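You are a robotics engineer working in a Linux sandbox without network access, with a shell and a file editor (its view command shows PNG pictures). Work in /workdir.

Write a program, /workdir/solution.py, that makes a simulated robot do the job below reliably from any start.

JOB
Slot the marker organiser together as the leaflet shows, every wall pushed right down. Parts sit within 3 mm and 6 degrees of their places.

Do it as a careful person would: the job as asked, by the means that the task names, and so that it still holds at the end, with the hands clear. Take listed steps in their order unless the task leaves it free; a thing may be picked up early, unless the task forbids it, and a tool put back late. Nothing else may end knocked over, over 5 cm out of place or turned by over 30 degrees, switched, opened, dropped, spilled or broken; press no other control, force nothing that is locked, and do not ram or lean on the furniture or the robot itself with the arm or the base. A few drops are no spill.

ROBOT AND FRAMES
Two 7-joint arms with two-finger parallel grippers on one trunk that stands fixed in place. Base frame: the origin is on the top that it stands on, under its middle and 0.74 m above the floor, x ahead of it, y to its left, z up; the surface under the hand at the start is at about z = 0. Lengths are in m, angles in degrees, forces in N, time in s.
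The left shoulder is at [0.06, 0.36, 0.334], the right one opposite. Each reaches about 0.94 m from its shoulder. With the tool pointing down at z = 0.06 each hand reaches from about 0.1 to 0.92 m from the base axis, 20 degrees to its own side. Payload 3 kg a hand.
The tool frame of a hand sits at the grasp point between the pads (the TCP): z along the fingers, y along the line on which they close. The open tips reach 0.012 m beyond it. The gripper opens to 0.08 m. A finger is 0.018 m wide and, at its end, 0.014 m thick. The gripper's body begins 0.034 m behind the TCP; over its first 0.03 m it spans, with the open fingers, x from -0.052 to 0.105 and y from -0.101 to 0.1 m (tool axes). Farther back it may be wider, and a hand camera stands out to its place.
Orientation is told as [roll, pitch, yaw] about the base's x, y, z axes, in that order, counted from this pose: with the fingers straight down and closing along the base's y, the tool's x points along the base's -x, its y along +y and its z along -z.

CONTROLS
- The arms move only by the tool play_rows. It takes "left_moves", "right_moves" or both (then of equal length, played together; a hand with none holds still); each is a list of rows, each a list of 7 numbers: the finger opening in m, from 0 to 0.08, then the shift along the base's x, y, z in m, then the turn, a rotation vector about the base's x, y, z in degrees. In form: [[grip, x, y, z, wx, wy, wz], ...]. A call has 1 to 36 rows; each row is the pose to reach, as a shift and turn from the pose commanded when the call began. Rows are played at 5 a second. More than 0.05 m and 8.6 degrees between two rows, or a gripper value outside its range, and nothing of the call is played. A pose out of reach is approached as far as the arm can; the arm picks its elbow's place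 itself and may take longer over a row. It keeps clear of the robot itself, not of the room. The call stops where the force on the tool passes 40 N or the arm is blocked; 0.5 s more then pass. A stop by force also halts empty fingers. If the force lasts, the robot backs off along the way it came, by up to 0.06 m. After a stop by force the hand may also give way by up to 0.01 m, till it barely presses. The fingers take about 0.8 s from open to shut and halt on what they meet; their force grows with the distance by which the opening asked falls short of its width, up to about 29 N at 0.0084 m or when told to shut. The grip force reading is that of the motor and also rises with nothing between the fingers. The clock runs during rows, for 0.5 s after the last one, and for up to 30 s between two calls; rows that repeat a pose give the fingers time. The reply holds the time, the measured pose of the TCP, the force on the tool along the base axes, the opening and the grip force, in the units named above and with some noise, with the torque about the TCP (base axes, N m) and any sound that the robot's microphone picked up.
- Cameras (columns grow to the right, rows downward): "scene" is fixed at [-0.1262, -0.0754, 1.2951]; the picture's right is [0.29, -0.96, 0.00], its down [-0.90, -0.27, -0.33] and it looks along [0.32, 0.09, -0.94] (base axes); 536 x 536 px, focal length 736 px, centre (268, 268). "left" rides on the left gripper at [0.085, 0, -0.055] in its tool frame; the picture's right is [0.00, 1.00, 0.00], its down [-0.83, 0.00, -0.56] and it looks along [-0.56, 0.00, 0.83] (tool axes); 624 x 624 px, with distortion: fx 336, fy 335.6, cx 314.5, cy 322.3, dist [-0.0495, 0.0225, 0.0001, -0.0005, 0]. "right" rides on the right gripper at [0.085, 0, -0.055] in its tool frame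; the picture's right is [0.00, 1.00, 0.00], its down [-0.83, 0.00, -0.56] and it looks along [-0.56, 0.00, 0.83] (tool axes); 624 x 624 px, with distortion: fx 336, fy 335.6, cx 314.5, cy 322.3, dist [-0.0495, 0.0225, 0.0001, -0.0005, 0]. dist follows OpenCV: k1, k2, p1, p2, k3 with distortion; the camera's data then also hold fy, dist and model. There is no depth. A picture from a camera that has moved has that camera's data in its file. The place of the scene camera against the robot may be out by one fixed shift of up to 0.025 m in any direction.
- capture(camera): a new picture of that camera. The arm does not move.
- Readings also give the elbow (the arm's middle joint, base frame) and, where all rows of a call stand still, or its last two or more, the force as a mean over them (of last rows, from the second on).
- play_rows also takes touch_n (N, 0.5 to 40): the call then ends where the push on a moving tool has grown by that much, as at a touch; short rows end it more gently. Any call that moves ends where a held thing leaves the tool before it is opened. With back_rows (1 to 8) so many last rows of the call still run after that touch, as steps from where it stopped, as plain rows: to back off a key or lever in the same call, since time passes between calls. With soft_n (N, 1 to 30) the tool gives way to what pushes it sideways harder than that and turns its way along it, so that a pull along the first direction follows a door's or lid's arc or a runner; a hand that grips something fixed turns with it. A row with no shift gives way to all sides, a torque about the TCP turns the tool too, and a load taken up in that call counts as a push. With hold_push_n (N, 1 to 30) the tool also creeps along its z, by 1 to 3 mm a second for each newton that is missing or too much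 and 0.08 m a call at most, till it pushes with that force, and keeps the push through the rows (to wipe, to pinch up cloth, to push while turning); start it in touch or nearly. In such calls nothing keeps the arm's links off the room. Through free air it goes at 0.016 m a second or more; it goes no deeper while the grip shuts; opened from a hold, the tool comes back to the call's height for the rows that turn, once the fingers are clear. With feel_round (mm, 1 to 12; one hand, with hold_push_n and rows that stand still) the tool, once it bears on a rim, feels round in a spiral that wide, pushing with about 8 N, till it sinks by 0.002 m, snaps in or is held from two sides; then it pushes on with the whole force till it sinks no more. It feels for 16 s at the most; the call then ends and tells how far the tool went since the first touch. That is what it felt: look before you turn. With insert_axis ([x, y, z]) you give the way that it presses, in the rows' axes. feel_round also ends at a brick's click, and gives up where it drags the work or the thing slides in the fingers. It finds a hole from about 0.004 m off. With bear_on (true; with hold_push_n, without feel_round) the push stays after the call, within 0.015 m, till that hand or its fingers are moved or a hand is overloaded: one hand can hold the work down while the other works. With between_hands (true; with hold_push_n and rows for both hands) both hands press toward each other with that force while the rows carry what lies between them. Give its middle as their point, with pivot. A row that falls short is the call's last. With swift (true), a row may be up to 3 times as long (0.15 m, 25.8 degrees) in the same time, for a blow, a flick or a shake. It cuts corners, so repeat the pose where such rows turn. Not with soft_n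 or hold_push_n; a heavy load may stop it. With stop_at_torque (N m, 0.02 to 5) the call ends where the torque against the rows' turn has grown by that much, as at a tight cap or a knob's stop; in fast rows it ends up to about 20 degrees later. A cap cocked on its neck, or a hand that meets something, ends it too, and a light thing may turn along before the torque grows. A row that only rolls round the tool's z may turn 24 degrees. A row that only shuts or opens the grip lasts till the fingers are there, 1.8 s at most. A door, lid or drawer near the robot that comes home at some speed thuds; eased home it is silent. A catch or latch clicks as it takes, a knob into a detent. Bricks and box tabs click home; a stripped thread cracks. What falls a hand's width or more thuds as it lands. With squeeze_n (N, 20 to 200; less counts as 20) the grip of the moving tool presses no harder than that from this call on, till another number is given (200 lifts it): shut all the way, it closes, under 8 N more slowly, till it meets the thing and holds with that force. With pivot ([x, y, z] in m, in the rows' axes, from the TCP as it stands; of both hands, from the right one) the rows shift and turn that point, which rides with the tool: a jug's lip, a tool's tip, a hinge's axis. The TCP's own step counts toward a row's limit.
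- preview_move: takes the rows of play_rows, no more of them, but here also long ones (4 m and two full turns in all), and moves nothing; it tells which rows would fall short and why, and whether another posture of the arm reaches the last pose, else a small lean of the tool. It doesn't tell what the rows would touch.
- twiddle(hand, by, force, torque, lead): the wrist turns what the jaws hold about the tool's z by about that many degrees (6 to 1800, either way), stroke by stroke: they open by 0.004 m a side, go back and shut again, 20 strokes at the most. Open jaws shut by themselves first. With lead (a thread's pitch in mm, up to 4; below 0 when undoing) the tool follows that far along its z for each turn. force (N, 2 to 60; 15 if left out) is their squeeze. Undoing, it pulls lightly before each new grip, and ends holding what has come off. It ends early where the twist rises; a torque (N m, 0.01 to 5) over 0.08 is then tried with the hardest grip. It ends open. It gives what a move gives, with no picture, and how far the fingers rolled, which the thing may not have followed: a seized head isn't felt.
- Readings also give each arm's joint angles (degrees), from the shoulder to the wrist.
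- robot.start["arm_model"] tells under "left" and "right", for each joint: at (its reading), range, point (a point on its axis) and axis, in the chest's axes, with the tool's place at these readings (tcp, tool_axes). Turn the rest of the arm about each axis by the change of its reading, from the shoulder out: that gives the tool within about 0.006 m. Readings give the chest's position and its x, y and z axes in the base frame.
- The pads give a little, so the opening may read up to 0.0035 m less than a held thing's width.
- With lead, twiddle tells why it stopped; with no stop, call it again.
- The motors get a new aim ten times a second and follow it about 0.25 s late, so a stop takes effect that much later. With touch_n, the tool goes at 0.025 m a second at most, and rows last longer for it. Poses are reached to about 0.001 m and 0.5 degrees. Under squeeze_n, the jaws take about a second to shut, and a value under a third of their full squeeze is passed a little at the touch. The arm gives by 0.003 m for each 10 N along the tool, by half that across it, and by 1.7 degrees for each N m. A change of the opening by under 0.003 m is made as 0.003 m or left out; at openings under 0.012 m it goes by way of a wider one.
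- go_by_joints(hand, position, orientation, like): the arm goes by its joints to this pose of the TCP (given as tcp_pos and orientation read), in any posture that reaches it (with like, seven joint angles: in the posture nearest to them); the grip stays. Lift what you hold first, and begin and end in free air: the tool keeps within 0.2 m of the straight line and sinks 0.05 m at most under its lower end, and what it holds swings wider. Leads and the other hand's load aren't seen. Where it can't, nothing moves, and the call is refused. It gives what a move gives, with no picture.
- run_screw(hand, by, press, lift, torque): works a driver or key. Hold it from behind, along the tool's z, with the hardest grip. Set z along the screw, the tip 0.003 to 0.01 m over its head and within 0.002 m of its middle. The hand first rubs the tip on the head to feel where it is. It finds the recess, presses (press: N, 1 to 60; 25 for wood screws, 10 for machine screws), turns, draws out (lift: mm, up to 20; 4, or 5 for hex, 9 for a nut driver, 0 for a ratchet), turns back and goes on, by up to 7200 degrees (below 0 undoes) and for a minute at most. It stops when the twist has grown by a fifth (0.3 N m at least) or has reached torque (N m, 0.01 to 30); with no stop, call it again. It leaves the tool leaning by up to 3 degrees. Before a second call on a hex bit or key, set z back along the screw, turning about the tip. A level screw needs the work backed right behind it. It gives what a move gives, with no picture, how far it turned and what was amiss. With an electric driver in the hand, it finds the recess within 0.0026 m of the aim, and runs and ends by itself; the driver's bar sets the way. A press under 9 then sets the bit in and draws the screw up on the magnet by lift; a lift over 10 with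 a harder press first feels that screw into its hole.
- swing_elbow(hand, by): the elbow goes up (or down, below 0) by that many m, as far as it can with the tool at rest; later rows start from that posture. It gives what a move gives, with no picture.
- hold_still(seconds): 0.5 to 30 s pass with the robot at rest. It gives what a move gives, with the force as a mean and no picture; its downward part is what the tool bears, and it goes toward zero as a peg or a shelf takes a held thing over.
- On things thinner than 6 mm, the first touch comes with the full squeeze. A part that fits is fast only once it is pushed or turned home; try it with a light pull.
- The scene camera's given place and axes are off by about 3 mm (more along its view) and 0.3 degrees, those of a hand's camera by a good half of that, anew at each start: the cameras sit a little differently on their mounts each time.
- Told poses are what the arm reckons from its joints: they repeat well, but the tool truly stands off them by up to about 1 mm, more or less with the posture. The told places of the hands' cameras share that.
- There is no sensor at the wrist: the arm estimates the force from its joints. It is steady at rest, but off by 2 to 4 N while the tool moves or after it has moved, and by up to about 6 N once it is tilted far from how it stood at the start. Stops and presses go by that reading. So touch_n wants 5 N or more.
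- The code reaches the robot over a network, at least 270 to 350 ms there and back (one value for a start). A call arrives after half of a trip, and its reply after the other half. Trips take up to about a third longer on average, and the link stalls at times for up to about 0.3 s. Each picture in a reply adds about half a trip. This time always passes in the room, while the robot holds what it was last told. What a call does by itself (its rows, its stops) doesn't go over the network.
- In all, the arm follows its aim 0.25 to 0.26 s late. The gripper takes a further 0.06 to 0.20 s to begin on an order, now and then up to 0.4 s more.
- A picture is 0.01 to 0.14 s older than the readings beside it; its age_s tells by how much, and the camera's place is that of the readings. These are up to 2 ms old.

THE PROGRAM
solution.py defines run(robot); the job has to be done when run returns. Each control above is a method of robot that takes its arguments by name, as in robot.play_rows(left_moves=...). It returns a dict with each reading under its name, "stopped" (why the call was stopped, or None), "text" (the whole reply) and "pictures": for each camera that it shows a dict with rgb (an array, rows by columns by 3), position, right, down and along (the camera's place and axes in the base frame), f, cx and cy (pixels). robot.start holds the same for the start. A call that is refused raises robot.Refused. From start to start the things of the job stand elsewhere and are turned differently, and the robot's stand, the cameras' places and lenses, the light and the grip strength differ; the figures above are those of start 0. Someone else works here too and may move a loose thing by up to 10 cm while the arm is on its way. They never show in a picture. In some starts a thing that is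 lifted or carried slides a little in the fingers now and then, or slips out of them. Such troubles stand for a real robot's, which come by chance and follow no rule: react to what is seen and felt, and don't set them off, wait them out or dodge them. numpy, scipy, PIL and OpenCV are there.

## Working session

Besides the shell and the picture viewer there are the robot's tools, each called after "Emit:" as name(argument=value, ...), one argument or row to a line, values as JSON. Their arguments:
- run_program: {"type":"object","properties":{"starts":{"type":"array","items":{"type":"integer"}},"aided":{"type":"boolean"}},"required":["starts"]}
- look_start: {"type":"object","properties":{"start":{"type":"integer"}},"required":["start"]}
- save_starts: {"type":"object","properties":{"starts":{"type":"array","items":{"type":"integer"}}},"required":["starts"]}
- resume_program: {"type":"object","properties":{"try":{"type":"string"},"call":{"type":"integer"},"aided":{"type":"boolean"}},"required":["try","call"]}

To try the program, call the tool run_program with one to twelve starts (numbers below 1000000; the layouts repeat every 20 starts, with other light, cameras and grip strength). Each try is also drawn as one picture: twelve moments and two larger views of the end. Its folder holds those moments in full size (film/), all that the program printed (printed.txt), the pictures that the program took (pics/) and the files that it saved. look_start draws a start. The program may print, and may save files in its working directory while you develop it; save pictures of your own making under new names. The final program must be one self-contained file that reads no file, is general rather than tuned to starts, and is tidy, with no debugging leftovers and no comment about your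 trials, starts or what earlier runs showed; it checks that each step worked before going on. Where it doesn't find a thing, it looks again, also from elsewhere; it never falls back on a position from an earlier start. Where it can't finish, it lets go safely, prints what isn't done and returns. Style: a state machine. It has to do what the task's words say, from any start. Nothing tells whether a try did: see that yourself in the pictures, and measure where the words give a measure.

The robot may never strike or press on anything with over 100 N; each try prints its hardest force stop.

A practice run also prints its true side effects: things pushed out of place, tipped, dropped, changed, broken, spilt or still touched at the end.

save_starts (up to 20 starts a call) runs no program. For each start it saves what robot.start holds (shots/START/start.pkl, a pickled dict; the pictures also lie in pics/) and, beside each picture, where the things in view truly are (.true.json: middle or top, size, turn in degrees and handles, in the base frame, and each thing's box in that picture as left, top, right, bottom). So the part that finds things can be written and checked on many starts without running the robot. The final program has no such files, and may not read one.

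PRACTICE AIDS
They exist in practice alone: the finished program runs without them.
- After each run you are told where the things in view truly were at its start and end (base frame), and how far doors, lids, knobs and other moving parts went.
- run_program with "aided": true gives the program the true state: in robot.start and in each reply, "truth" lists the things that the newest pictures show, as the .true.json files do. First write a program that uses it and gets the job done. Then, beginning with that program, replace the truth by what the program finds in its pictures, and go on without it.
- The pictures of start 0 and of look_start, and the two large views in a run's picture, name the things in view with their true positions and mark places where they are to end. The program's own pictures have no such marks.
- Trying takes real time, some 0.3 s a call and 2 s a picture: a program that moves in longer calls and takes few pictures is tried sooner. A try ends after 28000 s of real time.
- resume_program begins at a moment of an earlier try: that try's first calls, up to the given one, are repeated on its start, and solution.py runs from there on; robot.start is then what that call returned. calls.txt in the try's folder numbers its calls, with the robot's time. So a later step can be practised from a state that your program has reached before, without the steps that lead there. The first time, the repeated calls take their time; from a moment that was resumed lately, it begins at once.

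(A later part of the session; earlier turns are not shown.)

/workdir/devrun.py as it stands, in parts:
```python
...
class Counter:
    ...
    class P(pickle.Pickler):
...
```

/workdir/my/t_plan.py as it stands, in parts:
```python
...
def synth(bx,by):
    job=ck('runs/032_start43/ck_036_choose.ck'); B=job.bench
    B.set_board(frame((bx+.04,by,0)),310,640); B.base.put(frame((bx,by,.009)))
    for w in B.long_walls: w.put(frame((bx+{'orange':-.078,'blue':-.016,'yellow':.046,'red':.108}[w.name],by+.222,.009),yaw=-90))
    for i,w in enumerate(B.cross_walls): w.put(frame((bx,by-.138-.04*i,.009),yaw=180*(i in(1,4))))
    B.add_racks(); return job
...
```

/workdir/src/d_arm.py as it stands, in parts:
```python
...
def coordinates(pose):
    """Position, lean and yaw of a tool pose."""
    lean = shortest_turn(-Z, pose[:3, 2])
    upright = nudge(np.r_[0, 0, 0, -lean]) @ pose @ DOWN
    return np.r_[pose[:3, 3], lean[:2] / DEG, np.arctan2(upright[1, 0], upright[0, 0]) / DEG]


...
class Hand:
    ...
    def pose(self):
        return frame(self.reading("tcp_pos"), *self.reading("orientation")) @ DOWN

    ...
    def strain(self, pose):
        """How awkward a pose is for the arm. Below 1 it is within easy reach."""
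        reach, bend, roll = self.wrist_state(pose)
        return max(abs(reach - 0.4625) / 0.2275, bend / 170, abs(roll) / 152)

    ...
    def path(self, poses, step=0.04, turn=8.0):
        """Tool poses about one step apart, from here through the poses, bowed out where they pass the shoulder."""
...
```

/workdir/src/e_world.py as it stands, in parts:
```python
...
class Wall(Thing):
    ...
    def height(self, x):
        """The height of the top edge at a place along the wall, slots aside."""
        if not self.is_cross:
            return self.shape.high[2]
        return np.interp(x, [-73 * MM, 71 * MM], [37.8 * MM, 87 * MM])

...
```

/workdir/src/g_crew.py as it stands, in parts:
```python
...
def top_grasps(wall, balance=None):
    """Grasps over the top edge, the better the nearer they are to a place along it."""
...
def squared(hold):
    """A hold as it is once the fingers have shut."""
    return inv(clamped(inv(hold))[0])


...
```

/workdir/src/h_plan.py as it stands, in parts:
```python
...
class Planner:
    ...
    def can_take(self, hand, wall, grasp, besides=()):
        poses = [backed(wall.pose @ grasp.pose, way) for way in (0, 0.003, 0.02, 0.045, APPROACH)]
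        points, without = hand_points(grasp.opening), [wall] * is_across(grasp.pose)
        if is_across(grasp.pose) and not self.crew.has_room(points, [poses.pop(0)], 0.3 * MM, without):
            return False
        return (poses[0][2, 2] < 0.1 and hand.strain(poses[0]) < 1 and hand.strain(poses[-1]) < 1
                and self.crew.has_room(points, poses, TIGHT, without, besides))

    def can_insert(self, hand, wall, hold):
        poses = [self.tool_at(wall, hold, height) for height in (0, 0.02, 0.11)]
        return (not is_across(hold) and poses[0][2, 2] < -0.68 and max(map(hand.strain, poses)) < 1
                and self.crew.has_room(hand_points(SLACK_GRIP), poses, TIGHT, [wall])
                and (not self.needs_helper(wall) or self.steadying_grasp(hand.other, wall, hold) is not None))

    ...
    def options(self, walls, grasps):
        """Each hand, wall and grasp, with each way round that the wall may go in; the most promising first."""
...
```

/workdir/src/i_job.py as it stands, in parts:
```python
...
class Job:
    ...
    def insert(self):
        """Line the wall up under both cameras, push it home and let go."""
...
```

```bash
cd /workdir; cat src/f_find.py src/g_crew.py
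```

```text
# ---------------------------------------------------------------- finding

BORNE_OUT = 0.35
SEATED = 1.5 * MM
LYING = spread((1, 1, 0.15), (0.01, 0.01, 0.4))


def on_mat(pose):
    return frame((*pose[:2, 3], MAT * MM), yaw=np.arctan2(pose[1, 0], pose[0, 0]) / DEG)


def find_board(views):
    """The mat's pose, depth and width in mm, from its colour in a plan view of the table."""
    cell = 3 * MM
    xs, ys = np.meshgrid(np.arange(0.07, 0.8, cell), np.arange(-0.7, 0.7, cell), indexing="ij")
    plan = np.stack([xs, ys, np.full_like(xs, MAT * MM)], -1)
    mat, count = np.zeros(xs.shape), np.zeros(xs.shape)
    for view in views:
        pixels, seen = view.project(plan)
        mat += seen * lookup(view.shares["mat"].astype(np.float32), pixels)
        count += seen * lookup((view.shares["mat"] + view.shares["walnut"]).astype(np.float32), pixels)
    mask = cv2.morphologyEx(np.uint8(mat > 0.3 + 0.4 * count), cv2.MORPH_OPEN, np.ones((3, 3), np.uint8))
    mask = cv2.morphologyEx(mask, cv2.MORPH_CLOSE, np.ones((13, 13), np.uint8))
    parts, labels, stats, _ = cv2.connectedComponentsWithStats(mask)
    if parts < 2 or stats[1:, cv2.CC_STAT_AREA].max() * cell ** 2 < 0.03:
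        return None
    points = plan[labels == 1 + stats[1:, cv2.CC_STAT_AREA].argmax()][:, :2]
    middle, size, angle = cv2.minAreaRect(np.float32(points / MM))
    yaw = (angle + (0 if size[0] < size[1] else 90) + 90) % 180 - 90
    return frame((middle[0] * MM, middle[1] * MM, 0), yaw=yaw), min(size) + 12, max(size) + 12


def colour_cast(view, board):
    """The gains that give the mat its own colour in a view."""
    pixels, seen = view.project(carry(board.pose, board.shape.skin(10 * MM)))
    colours = lookup(cv2.blur(view.rgb, (5, 5)), pixels[seen])
    colours = colours[likeness(colours)["mat"] > 0.9]
    if len(colours) < 100:
        return np.ones(3)
    gains = PAINTS["mat"][0] / np.median(colours / colours[:, 1:2], 0)
    return gains / gains[1]


class Space:
    """A grid of cells over the board, in which pictures vote for a paint."""

    CELL = 4 * MM

    def __init__(self, board, views, margin):
        self.views = views
        corners = carry(board.pose, board.shape.skin(1))
        self.origin, far = np.r_[corners.min(0)[:2] - margin, -self.CELL], np.r_[corners.max(0)[:2] + margin, 0.24]
        cells = np.stack(np.meshgrid(*[np.arange(a, b, self.CELL) for a, b in zip(self.origin, far)], indexing="ij"), -1)
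        self.size, self.pixels = np.array(cells.shape[:3]), []
        for view in views:
            pixels, seen = view.project(cells)
            index = np.round(pixels).astype(np.int32) @ np.int32([1, view.rgb.shape[1]])
            self.pixels.append(np.where(seen, index, 0))
        self.likely = np.where(board.shape.distance(carry(inv(board.pose), cells[:, :, :1])) < 0.02, 1, 0.6)

    def cells(self, points):
        cells = np.round((points - self.origin) / self.CELL).astype(int).clip(0, self.size - 1)
        return tuple(np.moveaxis(cells, -1, 0))

    def votes(self, paint, known=()):
        """A paint counts for a cell and the background against it, except where known walls account for it."""
        total = np.zeros((*self.size, 2), np.float32)
        for view, index in zip(self.views, self.pixels):
            own, mat, walnut = (view.shares[name].astype(np.float32) for name in (paint, "mat", "walnut"))
            against = 1.5 * mat * (paint != "mat") + walnut * {"walnut": 0, "birch": 0.6}.get(paint, 1)
            image = np.dstack([own - against, own + against])
            for wall in known:
                if wall.paint == paint:
                    pixels = view.project(carry(wall.pose, wall.points))[0].clip(-2000, 2000)
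                    cv2.fillConvexPoly(image, cv2.convexHull(np.int32(np.round(pixels))), (0, 0))
            image = cv2.GaussianBlur(image, (0, 0), 1.2)
            image[0, 0] = 0
            total += np.take(image.reshape(-1, 2), index, 0)
        votes = self.likely * total[..., 0] / (total[..., 1] + 1 + 0.15 * len(self.views))
        for wall, side in itertools.product(known, (-3 * MM, 0, 3 * MM)):
            votes[self.cells(carry(wall.pose, wall.points + side * Y))] = -0.5
        return np.pad(votes[1:-1, 1:-1, 1:-1], 1, constant_values=-1)

    def score(self, terms, turns, places):
        """The mean vote at each term's points, summed over the terms, for many poses."""
        turns = turns.as_matrix().transpose(0, 2, 1)
        return sum(votes[self.cells(points @ turns + places[:, None])].mean(1) for points, votes in terms)

    def best_poses(self, terms, upright, count=3000):
        """Poses with many votes, best first. They are sown where the first term's paint is and climb from there."""
        points, votes = terms[0]
        middle = points.mean(0)
        terms = [(points - middle, votes) for points, votes in terms]
        free = np.array([1, 1, 0, 0, 0, 1] if upright else [1] * 6)
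        chance = np.maximum(votes, 0).ravel().astype(float) ** 4 + 1e-12
        cells = np.transpose(np.unravel_index(RNG.choice(chance.size, count, p=chance / chance.sum()), self.size))
        turns = Rotation.from_rotvec(RNG.uniform(-np.pi, np.pi, (count, 3)) * free[3:])
        places = self.origin + cells * self.CELL - turns.apply(terms[0][0][RNG.integers(len(points), size=count)]) / 2
        if upright:
            places[:, 2] = MAT * MM + middle[2]
        score = self.score(terms, turns, places)
        for size in (1, 0.7, 0.45, 0.25, 0.12):
            for _ in range(14):
                steps = RNG.normal(size=(len(score), 6)) * spread(14, 14) * free * size * RNG.random((len(score), 6))
                tried = Rotation.from_rotvec(steps[:, 3:]) * turns
                new = self.score(terms, tried, places + steps[:, :3])
                steps *= (new > score)[:, None]
                turns, places = Rotation.from_rotvec(steps[:, 3:]) * turns, places + steps[:, :3]
                score = np.maximum(score, new)
            order = np.argsort(-score)[:len(score) // 2]
            turns, places, score = turns[order], places[order], score[order]
        return [nudge(np.r_[place, turn]) @ frame(-middle) for place, turn in zip(places, turns.as_rotvec())]


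def choose_pose(thing, parts, poses, views, scene, sigma):
    """Put a thing at the one of several rough poses that the edges bear out best. Gives their support."""
    trials = []
    for pose in poses:
        thing.put(pose)
        middle = (thing.shape.low + thing.shape.high) / 2
        for reach, size in ((14, 1), (6, 0.3)):
            search(thing, outlines(parts, views, scene, reach), sigma * size, middle)
        refine(parts, views, scene, {thing: (thing.local, sigma * 0.3)})
        share, count = support(parts, views, scene)
        trials.append(((share - 0.3) * count, share * (count > 30), thing.local))
    _, share, thing.local = max(trials, key=lambda trial: trial[0])
    return share


def distinct(poses, points, count):
    """The first few poses that put the points in clearly different places."""
    kept = []
    for pose in poses:
        if all(np.abs(carry(pose, points).mean(0) - carry(other, points).mean(0)).max() > 12 * MM
               or abs(pose[:3, 1] @ other[:3, 1]) < 0.97 for other in kept):
            kept.append(pose)
    return kept[:count]


def find_base(bench, views):
    """Find the base, with the walls that are in it. True if the pictures bear it out."""
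    space, base = Space(bench.board, views, 0.06), bench.base
    top = np.array([(x, y, BASE_HEIGHT) for x in range(-60, 80, 15) for y in range(-90, 91, 15)]) * MM
    ring = Prism.box((-96, 96), (-110, 110), (0, 1)).skin(12 * MM)
    ring = ring[(ring[:, 2] == 0) & (base.shape.distance(ring) > 8 * MM)]
    terms = [(top, space.votes("walnut")), (ring, space.votes("mat")),
             (bench.label.shape.skin(8 * MM), space.votes("white"))]
    terms += [(carry(wall.local, wall.shape.inside(12 * MM)), space.votes(wall.paint))
              for wall in bench.built[1:] if not wall.is_cross]
    poses = distinct(space.best_poses(terms, upright=True), top, 2)
    poses += [pose @ frame(yaw=180) for pose in poses]
    base.put(poses[0])
    return choose_pose(base, bench.built + [bench.label], poses, views, bench.things, LYING * 4) > BORNE_OUT


def rough_poses(space, wall, known, upright, count):
    """Poses at which a wall's paint forms a thin sheet, each with the ways round that look alike."""
    points = wall.shape.inside(12 * MM)
    votes = space.votes(wall.paint, known)
    beside = np.vstack([points[::3] + 14 * MM * Y, points[1::3] - 14 * MM * Y])
    poses = distinct(space.best_poses([(points, votes), (beside, -0.4 * np.maximum(votes, 0))], upright), points, count)
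    flips = [np.eye(4)] + [frame(yaw=180)] * wall.is_cross
    flips += [flip @ frame(roll=180) for flip in flips if not upright]
    middle = frame(points.mean(0))
    return [pose @ middle @ flip @ inv(middle) for pose in poses for flip in flips]


def find_walls(bench, views, walls, upright):
    """Find loose walls, first all by colour and then each by its edges. Those not borne out are left without a pose."""
    space = Space(bench.board, views, 0.02 if upright else 0.12)
    sigma = spread((6, 2, 0.5), (2, 0.3, 1.5)) if upright else spread((6, 3, 5), (5, 3, 3))
    for wall in walls:
        wall.put(None)
    for count in (1 if upright else 2, 4):
        rough = {}
        for wall in [wall for wall in walls if wall.local is None]:
            rough[wall] = rough_poses(space, wall, bench.walls, upright, count)
            wall.put(rough[wall][0])
        for wall, poses in rough.items():
            if choose_pose(wall, [wall], poses, views, bench.things, sigma) < BORNE_OUT:
                wall.put(None)


def calibrate(bench, views):
    """Correct the cameras' mounts, and the poses of all that is known, so that the views agree."""
    parts = bench.built + [bench.label] + bench.loose
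    priors = {bench.base: (on_mat(bench.base.pose), LYING)}
    for mount in {view.mount for view in views}:
        own = [view for view in views if view.mount is mount]
        search(mount, outlines(parts, own, bench.things, 10), spread((2, 2, 3), 0.2))
        priors[mount] = (np.eye(4), spread((2, 2, 4), 0.2))
    priors.update({wall: (wall.local, spread((1, 1, 0.5), (1, 0.3, 0.5))) for wall in bench.loose})
    priors.update({view.slack: (np.eye(4), spread(0.3, 0.04)) for view in views})
    refine(parts, views, bench.things, priors, (5, 3, 3))


def clamped(local):
    """A wall's pose in a hand as the pads allow it, and how freely it may slide from there."""
    normal = local[:3, 1]
    if abs(normal[1]) < 0.7:
        return local, spread((3, 2, 1), (3, 2, 6))
    local = nudge(np.r_[0, 0, 0, shortest_turn(normal, Y * np.sign(normal[1]))]) @ local
    return shifted(local, -Y * local[1, 3]), spread((3, 0.1, 3), (0.1, 3, 0.1))


def slotted(wall):
    """A wall's pose in the base as its groove or slots allow it, and how freely it may move from there."""
    raised_up = np.abs(wall.end_heights(wall.host)).max() > SEATED
    play = [0, 0, raised_up, not wall.is_cross, raised_up, 0]
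    return (wall.seat @ nudge(between(wall.seat, wall.local) * play),
            spread((0.5, 0.1, 2), (0.3 if wall.is_cross else 3, 1, 0.05)))


def follow(wall, allowed, views, scene):
    """Look for a wall round where it is thought to be. It counts as moved only if the edges clearly say so."""
    before, (share, count) = wall.local, support([wall], views, scene)
    freedom = allowed()[1]
    pivot = inv(before)[:3, 3] if isinstance(wall.host, Hand) else np.zeros(3)
    for reach, size in ((30, 1.5), (8, 0.3)):
        search(wall, outlines([wall], views, scene, reach), freedom * size, pivot)
    refine([wall], views, scene, {wall: (wall.local, freedom)})
    new_share, new_count = support([wall], views, scene)
    moved = (new_share - 0.3) * new_count > (share - 0.3) * count + 0.08 * count + 4
    if not moved:
        wall.local = before
    return moved


def measure(bench, views, held=None):
    """Follow the base, the walls in it and a held wall. The first view is the reference for the others."""
    base, scene, fixed = bench.base, bench.things, bench.built + [bench.label]
    base.put(on_mat(base.pose))
    search(base, outlines(fixed, views[:1], scene, 20), LYING * 2.5)
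    priors = {base: (on_mat(base.pose), LYING * 3), views[0].slack: (np.eye(4), spread(0.5, 0.08))}
    for view in views[1:]:
        search(view.slack, outlines(fixed, [view], scene, 8), spread(1.5, 0.1))
        priors[view.slack] = (np.eye(4), spread(1, 0.15))
    allowed = {wall: functools.partial(slotted, wall) for wall in bench.built[1:]}
    if held:
        allowed[held] = lambda: clamped(held.local)
    for wall in allowed:
        wall.local, freedom = allowed[wall]()
        priors[wall] = wall.local, np.maximum(freedom * [0.15, 1, 0.15, 0.3, 0.1, 1], spread(0.1, 0.05))
    parts = fixed + [held] * bool(held)
    refine(parts, views, scene, priors, (6, 4))
    for wall in allowed:
        if len(views) > 1 and follow(wall, allowed[wall], views, scene):
            priors[wall] = allowed[wall]()
    refine(parts, views, scene, priors, (3, 3))
    if support(fixed, views, scene)[0] < BORNE_OUT:
        raise Trouble("the base is not where it was")
    if held and support([held], views, scene)[0] < BORNE_OUT:
        raise Trouble(f"the {held.name} is not in the hand as expected")


def measure_held(bench, views, held):
    """Follow a held wall, from the holding hand's view and from others."""
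    follow(held, lambda: clamped(held.local), views, bench.things)
    priors = {held: clamped(held.local)} | {view.slack: (np.eye(4), spread(0.5, 0.08)) for view in views}
    refine([held], views, bench.things, priors, (5, 3, 3))
    if support([held], views, bench.things)[0] < BORNE_OUT:
        raise Trouble(f"the {held.name} is not in the hand as expected")


def take_stock(bench, views):
    """Check all that is known against new pictures, and find again what has moved."""
    base, parts = bench.base, bench.built + [bench.label]
    if choose_pose(base, parts, [on_mat(base.pose)], views, bench.things, LYING * 3) < BORNE_OUT:
        before = base.pose
        if not find_base(bench, views):
            base.put(before)
            return False
    refine(parts + bench.loose, views, bench.things, {view.slack: (np.eye(4), spread(0.7, 0.1)) for view in views})
    missing = [wall for wall in bench.long_walls + bench.cross_walls if wall.local is None]
    for wall in bench.walls:
        before, host = wall.pose, wall.host
        if support([wall], views, bench.things)[1] > 60:
            share = choose_pose(wall, [wall], [before], views, bench.things, spread((1.5, 1, 1), (2, 1, 0.7)))
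            wall.put(wall.pose, host)
            if share < BORNE_OUT:
                missing.append(wall)
    hosts = {wall: wall.host for wall in missing if wall.host is not base}
    if missing:
        find_walls(bench, views, missing, upright=False)
    for wall in missing:
        if wall.local is not None:
            wall.put(wall.pose, hosts.get(wall))
    return all(wall.local is not None for wall in missing)


# ---------------------------------------------------------------- getting about

Grasp = collections.namedtuple("Grasp", "pose opening cost")
APPROACH, SLACK_GRIP, TIGHT = 0.07, 0.014, 2.5 * MM


def face_grasp(x, z, side, depth, slant, flip, skew=0):
    """The tool's pose in a wall's frame, with the pads on its faces over the edge at (x, z)."""
    return frame((x, 0, z), pitch=side) @ frame(-Z * depth, roll=skew, pitch=slant) @ tool_pose((0, 0, 0), flip)


def top_grasps(wall, balance=None):
    """Grasps over the top edge, the better the nearer they are to a place along it."""
    places = (40, 0, -40) if wall.is_cross else (0, 18, -18, 54, -54, 78, -78)
    balance = places[0] * MM if balance is None else balance
    return [Grasp(face_grasp(x * MM, wall.height(x * MM), 0, depth * MM, slant, flip), SLACK_GRIP,
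                  abs(x * MM - balance) / 0.03 + abs(slant) / 15 + (11 - depth) / 8)
            for x, depth, slant, flip in itertools.product(places, (11, 7, 4, 2), range(-44, 45, 11), (0, 180))]


def rim_grasps(wall):
    """Grasps all round the rim of a wall that has fallen, also with the pads askew to its faces."""
    rim = [(x * MM, z, side) for x in (0, 40, -40, 64, -64) for z, side in ((wall.height(x * MM), 0), (0, 180))]
    rim += [(x, wall.height(x) * share, 90 * np.sign(x)) for x in (wall.shape.low[0], wall.shape.high[0])
            for share in (0.25, 0.5, 0.75)]
    lean = np.sign(wall.pose[2, 1])
    return [Grasp(face_grasp(x, z, side, depth * MM, slant, flip, -skew * lean), 0.018 + skew * 0.3 * MM,
                  1 + abs(x) / 0.05 + abs(slant) / 30 + (8 - depth) / 6 + skew / 6)
            for (x, z, side), depth, slant, flip, skew
            in itertools.product(rim, (8, 2), (0, 25, -25, 50, -50), (0, 180), (0, 12, 24))]


def edge_grasps(wall):
    """Grasps across a lying wall, from its foot to its top edge."""
    up, grasps = np.sign(wall.pose[2, 1]), []
    slope = np.arctan2(wall.height(0.01) - wall.height(0), 0.01) / 2
    for x, beyond, flip in itertools.product((0, -40, -10, 10) if wall.is_cross else (54, -54, 18, -18), (5, 2, -0.7), (0, 180)):
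        height = wall.height(x * MM)
        middle = frame((x * MM, up * (10 - beyond) * MM, height / 2), pitch=-slope / DEG)
        if height < 0.078:
            grasps.append(Grasp(middle @ frame(roll=-90 * up) @ tool_pose((0, 0, 0), flip), min(height + 0.012, 0.08),
                                3 + (5 - beyond) / 5))
    return grasps


def end_grasps(wall):
    """Grasps over the upper part of either end, with the camera on top."""
    return [Grasp(face_grasp(end * wall.shape.high[0], wall.height(0) - 14 * MM, 90 * end, 2 * MM, -slant * end,
                             90 - 90 * end), 0.03, slant / 15)
            for slant, end in itertools.product((5, 15, 25), (1, -1))]


def is_across(hold):
    """Whether a hold is by a wall's edges rather than by its faces."""
    return bool(abs(hold[1, 1]) < 0.7)


def squared(hold):
    """A hold as it is once the fingers have shut."""
    return inv(clamped(inv(hold))[0])


def meeting_poses(holds, place):
    """Poses of a wall at a place, in which a left and a right hand that hold it each lean to their own side."""
    across = unit(carry(holds[0], FLANGE) - carry(holds[1], FLANGE))
    down = sum(hold[:3, 2] - 0.2 * hold[:3, 0] for hold in holds)
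    up = unit(across * (down @ across) - down)
    pose = np.eye(4)
    pose[:3, :3] = [np.cross(across, up), across, up]
    pose = pose @ frame(-(holds[0][:3, 3] + holds[1][:3, 3]) / 2)
    return [frame(place, pitch=pitch, yaw=yaw) @ pose for pitch in (0, -25, 25) for yaw in (0, 20, -20)]


class Crew:
    """Both hands, moving clear of what is on the bench."""

    def __init__(self, robot, bench):
        self.robot, self.bench, self.readings = robot, bench, robot.start
        self.hands = left, right = Hand(self, "left"), Hand(self, "right")
        left.other, right.other = right, left

    def load(self, hand):
        return next((wall for wall in self.bench.walls if wall.host is hand), None)

    def points(self, hand, opening):
        load = self.load(hand)
        return np.vstack([hand_points(opening)] + ([carry(load.local, load.points)] if load else []))

    def has_room(self, points, poses, gap, without=(), besides=()):
        """Whether points that ride on a tool keep a gap from the bench, the robot's feet and further solids."""
        solids = self.bench.solids(*without) + list(besides)
        posts = [((0, 0), 0.07)] + [(hand.shoulder[:2], 0.094) for hand in self.hands]
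        for pose in poses:
            placed = carry(pose, points)
            if clearance(placed, solids) < gap or any(
                    np.linalg.norm(placed[:, :2] - post, axis=1).min() < radius + gap for post, radius in posts):
                return False
        return True

    def can_look_from(self, hand, pose):
        return hand.strain(pose) < 0.97 and self.has_room(hand_points(0.08), [pose], 0.02, (),
                                                          hand_solids(hand.other.pose, hand.other.opening))

    def overpass(self, hand, goal):
        """The lowest way across, from over the hand to over a goal, that keeps well clear."""
        load = self.load(hand)
        points, solids, gap = self.points(hand, hand.grip), self.bench.solids(load), 0.018 if load else 0.035
        for level in min(hand.pose[2, 3], goal[2, 3]) + np.arange(0, 0.3, 0.02):
            way = [raised(hand.pose, level), raised(goal, level)]
            across = hand.path(way, 0.02)[len(hand.path(way[:1], 0.02)) - 1:]
            if all(clearance(carry(pose, points), solids, gap) >= gap for pose in across):
                break
        return way

    def travel(self, hand, goal):
        hand.go(*self.overpass(hand, goal), goal, step=0.02 if self.load(hand) else 0.04, free=True)

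    def withdraw(self, hand):
        """Back an empty hand out from among things, the way it went in."""
        if not self.has_room(hand_points(hand.grip), [hand.pose], 0.015):
            if hand.grip < SLACK_GRIP:
                hand.set_grip(max(SLACK_GRIP, min(hand.opening + 0.008, 0.08)))
            hand.play(hand.path([backed(hand.pose, APPROACH)], 0.02))

    def park(self, hand):
        if not hand.near(hand.rest, 0.03, 10):
            self.travel(hand, hand.rest)
        hand.untwist()

    def tour(self, hand, target, sights):
        """Pictures of a target from those of the sights (azimuth, elevation, distance) that a hand can get to."""
        views = []
        for sight in sights:
            poses = (viewpoint(target, *sight, spin=spin) for spin in (0, 25, -25))
            pose = next((pose for pose in poses if self.can_look_from(hand, pose)), None)
            if pose is not None:
                hand.grip = 0.08
                hand.play(hand.path([*self.overpass(hand, pose), pose]), free=True)
                views.append(hand.look())
        return views

    def watch(self, hand, target, azimuth, elevation):
        """Bring a hand's camera to where it sees a target from the hand's own side."""
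        hand.grip = 0.08
        for turn, rise, distance in sorted(itertools.product((0, -10, 10, -20, -30), (0, 10, 20), (0.3, 0.34)),
                                           key=lambda change: abs(change[0]) + change[1] + 300 * change[2]):
            pose = viewpoint(target, (azimuth + turn) * hand.outward, elevation + rise, distance, 25)
            if self.can_look_from(hand, pose) and hand.reaches(*self.overpass(hand, pose), pose):
                return self.travel(hand, pose)
        raise Trouble(f"the {hand.side} hand has nowhere to watch from")
```

```bash
cd /workdir; cat src/h_plan.py src/i_job.py; cat my/t_plan.py; cat dev.py
```

```text
# ---------------------------------------------------------------- choosing hands and grasps

Plan = collections.namedtuple("Plan", "hand wall grasp")
Meeting = collections.namedtuple("Meeting", "pose grasp")


class Planner:
    """Works out which hand takes a wall, and how, so that it can be brought to its seat."""

    def __init__(self, crew):
        self.crew, self.bench = crew, crew.bench

    def tool_at(self, wall, hold, height):
        """Where the tool is when a wall, held in a given way, is at a height over its seat."""
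        return self.bench.base.pose @ frame(Z * height) @ wall.seat @ hold

    def needs_helper(self, wall):
        """Until one cross wall is in, the long walls can tip in their grooves."""
        return wall.is_cross and not any(other.host is self.bench.base for other in self.bench.cross_walls)

    def can_take(self, hand, wall, grasp, besides=()):
        poses = [backed(wall.pose @ grasp.pose, way) for way in (0, 0.003, 0.02, 0.045, APPROACH)]
        points, without = hand_points(grasp.opening), [wall] * is_across(grasp.pose)
        if is_across(grasp.pose) and not self.crew.has_room(points, [poses.pop(0)], 0.3 * MM, without):
            return False
        return (poses[0][2, 2] < 0.1 and hand.strain(poses[0]) < 1 and hand.strain(poses[-1]) < 1
                and self.crew.has_room(points, poses, TIGHT, without, besides))

    def can_insert(self, hand, wall, hold):
        poses = [self.tool_at(wall, hold, height) for height in (0, 0.02, 0.11)]
        return (not is_across(hold) and poses[0][2, 2] < -0.68 and max(map(hand.strain, poses)) < 1
                and self.crew.has_room(hand_points(SLACK_GRIP), poses, TIGHT, [wall])
                and (not self.needs_helper(wall) or self.steadying_grasp(hand.other, wall, hold) is not None))

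    def steadying_grasp(self, helper, wall, hold, steadied=None):
        """A grasp on a long wall's end, on the helper's side and clear of the hand that holds a cross wall."""
        steadied = steadied or self.bench.long_walls[0]
        worker = [solid for height in (0.01, 0.07) for solid in hand_solids(self.tool_at(wall, hold, height), 0.004)]
        return next((grasp for grasp in end_grasps(steadied) if (steadied.pose @ grasp.pose)[1, 2] * helper.outward < 0
                     and self.can_take(helper, steadied, grasp, worker)), None)

    def meeting(self, giver, wall, hold):
        """Where and how the other hand can take a wall over so as to insert it, or None."""
        taker, place = giver.other, carry(self.bench.base.pose, (0.06, 0, 0.24))
        giving = [solid for opening in (0.004, 0.08) for solid in hand_solids(hold, opening)]
        for grasp in sorted(top_grasps(wall), key=lambda grasp: grasp.cost):
            way = [backed(grasp.pose, distance) for distance in (0, 0.03, 0.06, 0.1)]
            if all(clearance(carry(pose, hand_points(grasp.opening)), giving, floor=-1) > 6 * MM for pose in way) \
                    and self.can_insert(taker, wall, grasp.pose):
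                holds = [hold, grasp.pose][::int(giver.outward)]
                for pose in meeting_poses(holds, place):
                    if all(hand.strain(pose @ tool) < 0.9 and self.crew.has_room(hand_points(0.08), [pose @ tool], 0.015, [wall])
                           for hand, tool in ((giver, hold), (taker, grasp.pose), (taker, way[-1]))):
                        return Meeting(pose, grasp)
        return None

    def previewed(self, hand, wall, grasp, onward):
        """Whether the robot itself expects to reach a grasp and the poses that follow it."""
        pose = wall.pose @ grasp.pose
        over = backed(pose, APPROACH)
        return hand.reaches(*self.crew.overpass(hand, over), over, pose, *onward)

    def options(self, walls, grasps):
        """Each hand, wall and grasp, with each way round that the wall may go in; the most promising first."""
        options = []
        for wall, hand in itertools.product(walls, self.crew.hands):
            for grasp, way in itertools.product(grasps(wall), wall.ways_round if wall.host is None else [np.eye(4)]):
                pose, seated = wall.pose @ grasp.pose, self.tool_at(wall, way @ grasp.pose, 0)
                if pose[2, 2] < -0.3 and hand.strain(pose) < 1:
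                    cost = (grasp.cost + 2 * np.linalg.norm(pose[:2, 3] - seated[:2, 3]) + 2 * (1 + pose[2, 2])
                            + max(hand.strain(pose), hand.strain(seated), 0.7) - 0.1 * pose[:3, 0] @ seated[:3, 0])
                    options.append((cost, hand, wall, grasp, way))
        return [option[1:] for option in sorted(options, key=lambda option: option[0])]

    def best(self, walls, grasps):
        """The best plan to take one of the walls, or None. A wall changes hands only if it has to."""
        options = self.options(walls, grasps)
        can_take = functools.cache(lambda i: self.can_take(*options[i][:3]))
        for direct, patience in ((True, 10), (False, 60)):
            for i, (hand, wall, grasp, way) in enumerate(options):
                hold = squared(way @ grasp.pose)
                if not patience or not can_take(i) or (not self.can_insert(hand, wall, hold) if direct else wall.host):
                    continue
                patience -= 1
                if direct:
                    onward = [self.tool_at(wall, hold, height) for height in (0.12, 0)]
                elif meeting := self.meeting(hand, wall, hold):
                    onward = [meeting.pose @ hold]
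                else:
                    continue
                if self.previewed(hand, wall, grasp, [shifted(wall.pose @ grasp.pose, Z * 0.12), *onward]):
                    wall.local = wall.local @ way
                    return Plan(hand, wall, grasp._replace(pose=way @ grasp.pose))
        return None


# ---------------------------------------------------------------- the job

class Job:
    """The state machine. Each state is a method that gives the next state; any trouble leads to recover."""

    def __init__(self, robot):
        self.bench = Bench()
        self.crew = Crew(robot, self.bench)
        self.planner = Planner(self.crew)
        self.plan = self.focus = self.taken_from = None
        self.tries = collections.Counter()

    def run(self):
        state = self.survey
        while state:
            try:
                state = state()
            except (Trouble, self.crew.robot.Refused) as trouble:
                print(f"{state.__name__}: {trouble}")
                state = self.recover

    def faults(self, wall):
        """What is amiss with a wall in the base."""
        base = self.bench.base
        faults = ["not right down"] * bool(wall.end_heights(base).max() > SEATED)
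        return faults + ["leaning"] * bool(abs(wall.lean(base)) > 3)

    def needs_seating(self, wall):
        return bool(self.faults(wall)) and self.tries["seat", wall] < 3

    def tool_at(self, height):
        """Where the tool has to be for the held wall to be at a height over its seat."""
        return self.planner.tool_at(self.plan.wall, inv(self.plan.wall.local), height)

    def grip(self, hand, wall, grasp):
        """Move in from the approach, shut the fingers and check that they hold the wall."""
        pose = wall.pose @ grasp.pose
        hand.go(backed(pose, 0.03), step=0.02)
        if is_across(grasp.pose):
            hand.play(hand.path([backed(pose, -1.5 * MM)], 0.01), touch_n=6)
            if not hand.near(pose):
                raise Trouble(f"the fingers do not get down beside the {wall.name}")
        else:
            hand.go(pose, step=0.02, touch_n=12)
        hand.set_grip(0)
        width = wall.height(grasp.pose[0, 3]) if is_across(grasp.pose) else 4 * MM
        if not max(2 * MM, width - 8 * MM) < hand.opening < grasp.opening - 1.5 * MM:
            raise Trouble(f"the fingers did not close on the {wall.name}")
        wall.put(wall.pose, hand)
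        wall.local = clamped(wall.local)[0]
        self.plan = Plan(hand, wall, grasp)

    def survey(self):
        """Find the board, the base and the walls, and how the cameras sit on the hands."""
        crew, bench, again = self.crew, self.bench, self.tries["trouble", 0]
        overviews = []
        for hand in crew.hands:
            hand.go(raised(hand.pose, 0.38), hand.rest, free=True)
        for hand in crew.hands:
            place = 0.38 + 0.02 * again, 0.05 + (0.14 - 0.04 * again) * hand.outward, 0.38 + 0.03 * again
            hand.go(tool_pose(place, 0, (0, 25)), free=True)
            overviews.append(hand.look())
            hand.go(hand.rest, free=True)
        board = find_board(overviews)
        if board is None:
            raise Trouble("the board is not to be seen")
        bench.set_board(*board)
        for hand, view in zip(crew.hands, overviews):
            hand.tint = hand.tint * colour_cast(view, bench.board)
        views = [View(view.picture, hand.mount, hand.tint) for hand, view in zip(crew.hands, overviews)]
        if not find_base(bench, views):
            raise Trouble("the base is not to be seen")
        for hand in crew.hands:
            side, far_end = 90 * hand.outward, carry(bench.board.pose, (-0.02, -0.2 * hand.outward, 0.03))
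            views += crew.tour(hand, carry(bench.base.pose, Z * 0.02),
                               [(180, 75, 0.24), (-side, 70, 0.24), (0, 65, 0.24), (side, 70, 0.24)])
            views += crew.tour(hand, far_end, [(side, 80, 0.33), (180, 75, 0.33)])
            crew.park(hand)
        calibrate(bench, views)
        find_walls(bench, views, bench.long_walls + bench.cross_walls, upright=True)
        calibrate(bench, views)
        bench.add_racks()
        self.focus = bench.base.pose[:3, 3]
        return self.choose if len(bench.walls) == len(GROOVES) + len(SLOTS) else self.look_again

    def choose(self):
        """Seat a wall that is not home yet, or else plan the leaflet's next step."""
        bench = self.bench
        for hand in sorted(self.crew.hands, key=lambda hand: hand.opening):
            self.crew.park(hand)
        for wall in bench.built[1:]:
            if self.needs_seating(wall):
                self.tries["seat", wall] += 1
                ends = wall.end_heights(bench.base)
                balance = 0.054 * np.sign(ends[1] - ends[0]) if np.ptp(ends) > 1.5 * MM else None
                self.plan = self.planner.best([wall], lambda wall: top_grasps(wall, balance))
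                if self.plan:
                    return self.pick
        if not bench.due():
            return self.inspect
        walls = [wall for wall in bench.due() if wall.local is not None]
        fallen = [wall for wall in walls if wall.pose[2, 2] < 0.98]
        self.plan = (self.planner.best(fallen, lambda wall: top_grasps(wall) + rim_grasps(wall) + edge_grasps(wall))
                     or self.planner.best([wall for wall in walls if wall not in fallen], top_grasps))
        if self.plan is None:
            raise Trouble(f"there is no way to take the {bench.due()[0].name}")
        return self.pick

    def pick(self):
        """Look at the wall from close by, and take hold of it."""
        hand, wall, grasp = self.plan
        bench, in_base = self.bench, wall.host is self.bench.base
        self.focus, hand.grip = carry(wall.pose, wall.points.mean(0)), grasp.opening
        self.crew.travel(hand, backed(wall.pose @ grasp.pose, APPROACH))
        view = hand.look()
        if in_base:
            measure(bench, [view])
        else:
            search(wall, outlines([wall], [view], bench.things, 12), spread((2, 1, 0.3), (1, 0.2, 0.3)))
            refine([wall], [view], bench.things, {wall: (wall.local, spread((1, 1, 0.3), (0.5, 0.2, 0.5)))})
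            if support([wall], [view], bench.things)[0] < BORNE_OUT:
                raise Trouble(f"the {wall.name} is not where it was")
        self.taken_from = wall.pose
        self.grip(hand, wall, grasp)
        return self.insert if in_base else self.bring

    def hand_over(self):
        """Hold the wall out for the other hand to take by its top edge."""
        giver, wall, held_by = self.plan
        taker, meeting = giver.other, self.planner.meeting(giver, wall, inv(wall.local))
        if meeting is None:
            raise Trouble(f"the other hand cannot take the {wall.name}")
        self.crew.travel(giver, meeting.pose @ inv(wall.local))
        views, taker.grip = [giver.look()], meeting.grasp.opening
        measure_held(self.bench, views, wall)
        for distance in (0.14, 0.08):
            self.crew.travel(taker, backed(wall.pose @ meeting.grasp.pose, distance))
            views.append(taker.look())
            measure_held(self.bench, views, wall)
        self.grip(taker, wall, meeting.grasp)
        giver.set_grip(held_by.opening)
        giver.go(backed(giver.pose, 0.1), step=0.02)
        self.crew.park(giver)
        return self.bring

    def bring(self):
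        """Carry the wall over its place, see that the base is still there, and come down near it."""
        hand, wall, _ = self.plan
        if not self.planner.can_insert(hand, wall, inv(wall.local)) and self.planner.meeting(hand, wall, inv(wall.local)):
            return self.hand_over
        top = max(thing.local[2, 3] * (thing.host is not None) + thing.shape.high[2] for thing in self.bench.built)
        self.crew.travel(hand, self.tool_at(top - wall.seat[2, 3] + 0.025))
        self.focus = self.bench.base.pose[:3, 3]
        measure(self.bench, [hand.look()])
        if not wall.is_cross:
            hand.go(self.tool_at(wall.entry + 0.025), step=0.02)
        return self.insert

    def insert(self):
        """Line the wall up under both cameras, push it home and let go."""
        hand, wall, _ = self.plan
        bench = self.bench

        def observe():
            measure(bench, [hand.look(), hand.other.look()], self.crew.load(hand))

        middle = carry(bench.base.pose @ wall.seat, Z * (0.07 if wall.is_cross else 0.03))
        self.crew.watch(hand.other, middle, *((80, 25) if wall.is_cross else (65, 35)))
        observe()
        if wall.end_heights(bench.base).min() > wall.entry:
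            hand.go(self.tool_at(wall.entry + 12 * MM), self.tool_at(wall.entry + 6 * MM), step=0.02)
            observe()
            hand.go(self.tool_at(wall.entry + 2.5 * MM))
        if self.planner.needs_helper(wall) and wall.end_heights(bench.base).min() > 0.016:
            self.thread(hand, wall)
        hand.lower(self.tool_at(0), -6 * MM, 18 + 3 * self.tries["seat", wall])
        observe()
        if not bench.adopt(wall):
            raise Trouble(f"the {wall.name} does not go in")
        hand.set_grip(SLACK_GRIP)
        hand.go(backed(hand.pose, APPROACH))
        observe()
        return self.choose

    def thread(self, hand, wall):
        """Pass the first cross wall down the slots while the other hand keeps the tallest wall upright."""
        helper, rear = hand.other, self.bench.long_walls[0]
        if hand.lower(self.tool_at(0), 66 * MM, 18) > 68 * MM:
            raise Trouble("the cross wall does not enter its slot")
        grasp = self.planner.steadying_grasp(helper, wall, inv(wall.local))
        if grasp is None:
            return
        pose = self.bench.base.pose @ rear.seat @ grasp.pose
        away = shifted(backed(pose, 0.1), Z * 0.03)
        helper.grip = grasp.opening
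        helper.go(raised(away, helper.pose[2, 3]), away)
        helper.go(backed(pose, 0.03), pose, step=0.02)
        helper.set_grip(0.008)
        hand.lower(self.tool_at(0), 14 * MM, 18)
        helper.set_grip(grasp.opening)
        helper.go(backed(pose, 0.03), away, step=0.02)
        helper.grip = 0.08
        helper.go(shifted(away, Z * 0.05))

    def recover(self):
        """Get the hands clear after any trouble, keeping only a wall that is still held in free air."""
        crew, bench = self.crew, self.bench
        step = len(bench.built) - 1
        self.tries["trouble", step] += 1
        if self.tries["trouble", step] > 7:
            return self.finish
        if self.focus is None:
            return self.survey
        for hand in sorted(crew.hands, key=lambda hand: crew.load(hand) is not None):
            wall = crew.load(hand)
            if wall:
                self.focus = carry(wall.pose, wall.points.mean(0))
                if hand.opening < 2 * MM:
                    wall.put(None)
                elif not bench.adopt(wall):
                    if not crew.has_room(carry(wall.local, wall.points), [hand.pose], 0.015, [wall]):
                        hand.go(shifted(hand.pose, Z * 0.03), step=0.01)
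                    continue
            crew.withdraw(hand)
        return self.look_again

    def look_again(self):
        """Look round the place of the trouble, and then all over the board, till everything is found."""
        crew, bench = self.crew, self.bench
        free = [hand for hand in crew.hands if not crew.load(hand)]
        places = [np.r_[self.focus[:2], 0.04]] + [carry(bench.board.pose, (0, y, 0.04)) for y in (0, 0.22, -0.22)]
        views, turn = [hand.look() for hand in crew.hands if hand not in free], 15 * sum(self.tries.values())
        for hand in free:
            crew.park(hand)
        for place in places:
            for hand in free:
                side = 90 * hand.outward
                sights = [(side - 40, 55, 0.32), (side + 40, 55, 0.32)]
                if len(free) > 1:
                    sights += [(180 + turn % 40 - 20, 75, 0.3), (side, 85, 0.3)]
                views += crew.tour(hand, place, sights)
                crew.park(hand)
            if take_stock(bench, views):
                break
        while any(bench.adopt(wall) for wall in bench.due() if wall in bench.loose):
            pass
        return self.choose if len(free) > 1 else self.bring

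    def inspect(self):
        """Check the finished organiser from both sides and from above."""
        crew, bench, views = self.crew, self.bench, []
        for hand in crew.hands:
            side = 90 * hand.outward
            views += crew.tour(hand, carry(bench.base.pose, Z * 0.06),
                               [(side, 60, 0.26), (0.7 * side, 35, 0.28), (1.7 * side, 65, 0.26)])
            crew.park(hand)
        measure(bench, views)
        for wall in bench.built[1:]:
            if support([wall], views, bench.things)[0] < 0.7 * BORNE_OUT:
                raise Trouble(f"the {wall.name} is not in its place")
        return self.choose if any(map(self.needs_seating, bench.built[1:])) else self.finish

    def finish(self):
        """Put back anything still held, say what is not done and move both hands clear."""
        crew, bench = self.crew, self.bench
        for wall in bench.long_walls + bench.cross_walls:
            faults = self.faults(wall) if wall.host is bench.base else ["not in the base"]
            if faults:
                print(f"Not done: the {wall.name} is {' and '.join(faults)}.")
        for hand in crew.hands:
            with contextlib.suppress(Trouble, crew.robot.Refused):
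                if wall := crew.load(hand):
                    pose = self.taken_from @ inv(wall.local)
                    hand.play(hand.path(crew.overpass(hand, pose), 0.02))
                    hand.play(hand.path([pose], 0.01), touch_n=6)
                    wall.put(wall.pose)
                crew.withdraw(hand)
                crew.park(hand)


def run(robot):
    Job(robot).run()
from dev import *
FakeRobot.preview_move=lambda s,**k:{'text':'every row is in reach'}
def synth(bx,by):
    job=ck('runs/032_start43/ck_036_choose.ck'); B=job.bench
    B.set_board(frame((bx+.04,by,0)),310,640); B.base.put(frame((bx,by,.009)))
    for w in B.long_walls: w.put(frame((bx+{'orange':-.078,'blue':-.016,'yellow':.046,'red':.108}[w.name],by+.222,.009),yaw=-90))
    for i,w in enumerate(B.cross_walls): w.put(frame((bx,by-.138-.04*i,.009),yaw=180*(i in(1,4))))
    B.add_racks(); return job
if __name__=='__main__':
  for bx,by in ((.265,.05),(.265,-.05),(.315,0),(.315,-.05),(.315,.05),(.315,.1),(.315,.15)):
    job=synth(bx,by); B=job.bench; P=job.planner; out=[]; t=time.time()
    while B.due():
        p=P.best(B.due(),top_grasps)
        if p is None: out.append('NONE'); w=B.due()[0]
        else:
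            w=p.wall; v=coordinates(p.grasp.pose); hold=squared(p.grasp.pose)
            out.append(f"{p.hand.side[0].upper()}{w.name[0]}{B.cross_walls.index(w) if w.is_cross else ''}:{v[0]*1000:.0f},{(w.height(v[0])-v[2])*1000:.0f},{v[4]:.0f},{coordinates(P.tool_at(w,hold,0))[5]:.0f}"+('' if P.can_insert(p.hand,w,hold) else 'H'))
        w.host,w.local=B.base,w.seat
    print((bx,by),' '.join(out),round(time.time()-t,1))
import sys,glob,pickle,time
sys.path.insert(0,'/workdir')
for f in sorted(glob.glob('/workdir/src/*.py')): exec(compile(open(f).read(),f,'exec'))
from tools import load
def draw(view,outlines,out=None,scale=2,crop=None):
    im=cv2.resize(view.picture['rgb'][:,:,::-1],None,fx=scale,fy=scale,interpolation=cv2.INTER_CUBIC)
    for o in outlines:
        if not o.count or o.view is not view: continue
        f,m=o.match(np.zeros(o.count),1.5)
        for p,n,ff,mm in zip(o.pixels,o.normal,f,m):
            q=(p+0.5)*scale-0.5
            cv2.circle(im,tuple(np.round(q*8).astype(int)),10,(0,255,0) if ff>0.25 else (0,0,255),-1,cv2.LINE_AA,3)
    im=np.rot90(im,2).copy()
    if out: cv2.imwrite(out,im)
    return im
np.set_printoptions(precision=2,suppress=True,linewidth=200)
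def show6(v): return np.r_[v[:3]/MM,v[3:]/DEG].round(2)
def dview(d,mounts):
    side=d.get('side'); v=View(d['pic'],mounts[side],getattr(mounts[side],'tint',DAYLIGHT)); r=d['reply']
    v.screens=[x for s in ('left','right') for x in hand_solids(tool_pose_r(r,s),r[s+'_gripper_width'])]
    return v
def tool_pose_r(reply,side):
    return frame(reply[side+'_tcp_pos'],*reply[side+'_orientation'])@np.diag([-1,1,-1,1.])
def from_truth(t):
    n=t['name']; c=t['centre']
    if 'base' in n: return Thing('base',frame([c[0],c[1],0.009],yaw=t['yaw']+90),base_plate(),'walnut')
    if 'cross' in n: return Thing('cross',frame([c[0],c[1],t['foot_top_z'][0]],yaw=t['yaw']),cross_wall(),'birch')
    if 'long' in n: k=n.split()[0]; return Thing(k,frame([c[0],c[1],t['foot_top_z'][0]],yaw=t['yaw']),long_wall(HEIGHTS[k]),k)
def wire(view,items,scale=1.5):
    im=cv2.resize(view.picture['rgb'][:,:,::-1],None,fx=scale,fy=scale,interpolation=cv2.INTER_CUBIC)
    for pose,shape,col in items:
        uv,ok=view.project(carry(pose,shape.edges[:,0]))
        for p in uv[ok]: cv2.circle(im,tuple(np.round(((p+.5)*scale-.5)*8).astype(int)),7,col,-1,cv2.LINE_AA,3)
    return np.rot90(im,2).copy()

def setup(D):
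    mounts={s:Thing('m',np.eye(4)) for s in('left','right')}; V=lambda n:dview(load(f'{D}/{n}.pkl'),mounts)
    B=Bench(); tops=[V('left_top'),V('right_top')]; B.set_board(*find_board(tops))
    for v in tops: v.mount.tint=DAYLIGHT*colour_cast(v,B.board)
    T={}
    for n in ('left_top','right_top'):
        for t in load(f'{D}/{n}.pkl')['truth']: T[(t['name'],tuple(t['centre']))]=t
    return B,mounts,V,list(T.values())

class FakeRobot: pass
def ck(path):
    G=globals(); robot=FakeRobot()
    class U(pickle.Unpickler):
        def persistent_load(s,i): return robot if i=='robot' else G[i]
    return U(open(path,'rb')).load()
def jviews(job,D,ns):
    H={h.side:h for h in job.crew.hands}; out=[]
    for n in ns:
        d=load(f'{D}/p{n:03d}.pkl'); h=H[d['side']]; v=View(d['pic'],h.mount,h.tint); r=d['reply']; v.n=n; v.truth=d['truth']
        v.screens=[x for s in ('left','right') for x in hand_solids(tool_pose_r(r,s),r[s+'_gripper_width'])]; out.append(v)
    return out
def pics(D,a,b): return [n for n in range(a,b+1) if glob.glob(f'{D}/p{n:03d}.pkl')]
def wsheet(views,things,cols=3,scale=0.8,out='my/c.png'):
    ims=[]
    for v in views:
        im=wire(v,[(t.pose,t.shape,(0,255,0)) for t in things],scale); cv2.putText(im,str(v.n),(5,18),0,0.6,(0,0,255),2); ims.append(im)
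    while len(ims)%cols: ims.append(ims[0]*0)
    cv2.imwrite(out,np.vstack([np.hstack(ims[i:i+cols]) for i in range(0,len(ims),cols)]))
```

```bash
cd /workdir; cat > my/t_p2.py <<'E'
import sys; sys.path.insert(0,'/workdir'); sys.path.insert(0,'/workdir/my')
from t_plan import *
job=synth(.315,.15); B=job.bench; P=job.planner
for w in B.long_walls[:3]: w.host,w.local=B.base,w.seat
w=B.long_walls[3]
ops=P.options([w],top_grasps)
k=0
for i,(h,wl,g,way) in enumerate(ops):
    if P.can_take(h,wl,g) and P.can_insert(h,wl,squared(way@g.pose)):
        v=coordinates(g.pose); print(i,h.side,v[0]*1000,(wl.height(v[0])-v[2])*1000,v[3:],g.cost,way[0,0]); k+=1
        if k>8: break
E
python3 my/t_p2.py; cd /workdir; PYTHONPATH=$PYTHONPATH:/workdir python3 my/t_plan.py
```

```text
639 left -78.0 2.0000000000000018 [  0. -11. 180.] 4.458333333333334 1.0
753 left -78.0 4.0000000000000036 [  0. -22. 180.] 4.941666666666666 1.0
794 left -78.0 2.0000000000000018 [  0. -22. 180.] 5.191666666666666 1.0
897 left -78.0 2.0000000000000018 [  0. -33. 180.] 5.925000000000001 1.0
(0.265, 0.05) Rb:0,11,-0,90 Rr:0,7,-0,90 Ro:-54,2,-0,90 Ry:0,2,-0,90 Rc0:40,4,-0,0 Lc2:40,7,-0,0 Lc3:40,7,-0,180 Lc1:40,7,-0,0 Lc4:40,7,-0,0 5.7
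(0.265, -0.05) Rb:0,11,-0,90 Rr:0,7,-0,90 Ro:0,2,-0,90 Ry:0,2,-0,90 Rc2:40,2,22,0 Lc3:40,7,-0,180 Lc1:40,7,-0,0 Lc4:40,7,-0,0 Lc0:40,7,-11,180 8.3
(0.315, 0) Rb:0,11,-0,90 Lr:0,7,-0,-90 Ro:0,2,-0,90 Ry:0,2,-0,90 Rc2:40,11,-0,0 Lc3:40,7,-0,180 Lc1:40,7,-0,0 Lc4:40,7,-0,0 Lc0:40,7,-11,180 5.5
(0.315, -0.05) Rb:0,11,-0,90 Lr:0,7,-0,-90 Ro:0,2,-0,90 Ry:0,2,-0,90 Rc0:40,4,-0,0 Lc2:40,7,-0,180 Lc1:40,7,-0,0 Lc3:40,7,-0,0 Lc4:40,7,-0,0 5.6
(0.315, 0.05) Rb:0,11,-0,90 Lr:0,7,-0,-90 Ro:-18,2,-0,90 Ry:0,2,-0,90 Rc2:40,11,-0,0 Lc3:40,7,-0,180 Lc1:40,7,-0,0 Lc4:40,7,-0,0 Lc0:40,7,-11,180 5.3
(0.315, 0.1) Rb:0,11,-0,90 Lr:0,7,-0,-90 Ro:-54,2,-0,90 Ry:0,2,-0,90 Rc2:40,11,-0,0 Lc3:40,7,-0,0 Lc1:40,7,-0,0 Lc4:40,7,-0,0 Lc0:40,7,-11,180 6.0
(0.315, 0.15) Rb:0,11,-0,90 Lr:0,7,-0,-90 Lo:78,11,44,-90H Ly:-78,2,-11,-90 Rc2:40,11,-0,0 Rc3:40,7,-0,180 Rc1:40,7,-0,0 Rc0:40,7,-11,180 Lc4:40,7,-0,0 8.4
```

```bash
cd /workdir; cat > my/t_p2.py <<'E'
import sys; sys.path.insert(0,'/workdir'); sys.path.insert(0,'/workdir/my')
from t_plan import *
job=synth(.315,.15); B=job.bench; P=job.planner
for w in B.long_walls[:3]: w.host,w.local=B.base,w.seat
w=B.long_walls[3]; L,R=job.crew.hands
for g in top_grasps(w):
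  for way in w.ways_round:
    if P.can_take(R,w,g) and P.can_insert(R,w,squared(way@g.pose)):
        v=coordinates(g.pose); print(v[0]*1000,(w.height(v[0])-v[2])*1000,v[3:],g.cost,way[0,0],R.strain(w.pose@g.pose))
print([ (round(R.strain(w.pose@g.pose),2),round(coordinates(g.pose)[0]*1000),round(coordinates(g.pose)[4]),round(coordinates(g.pose)[5])) for g in top_grasps(w) if R.strain(w.pose@g.pose)<1.0 and abs(w.height(0)-g.pose[2,3]-0.002)<1e-4][:40])
E
python3 my/t_p2.py
```

```text
[(np.float64(0.93), 0, 11, 180), (np.float64(0.82), 0, 22, 180), (np.float64(0.75), 0, 33, 180), (np.float64(0.95), 0, 44, 0), (np.float64(0.74), 0, 44, 180), (np.float64(0.86), 18, 11, 180), (np.float64(0.75), 18, 22, 180), (np.float64(0.68), 18, 33, 180), (np.float64(0.92), 18, 44, 0), (np.float64(0.69), 18, 44, 180), (np.float64(0.89), -18, 22, 180), (np.float64(0.82), -18, 33, 180), (np.float64(0.99), -18, 44, 0), (np.float64(0.8), -18, 44, 180), (np.float64(0.86), 54, 0, 180), (np.float64(0.72), 54, 11, 180), (np.float64(0.61), 54, 22, 180), (np.float64(0.56), 54, 33, 180), (np.float64(0.85), 54, 44, 0), (np.float64(0.58), 54, 44, 180), (np.float64(0.95), -54, 33, 180), (np.float64(0.92), -54, 44, 180), (np.float64(0.92), 78, -11, 180), (np.float64(0.76), 78, 0, 180), (np.float64(0.62), 78, 11, 180), (np.float64(0.52), 78, 22, 180), (np.float64(0.48), 78, 33, 180), (np.float64(0.81), 78, 44, 0), (np.float64(0.5), 78, 44, 180)]
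```

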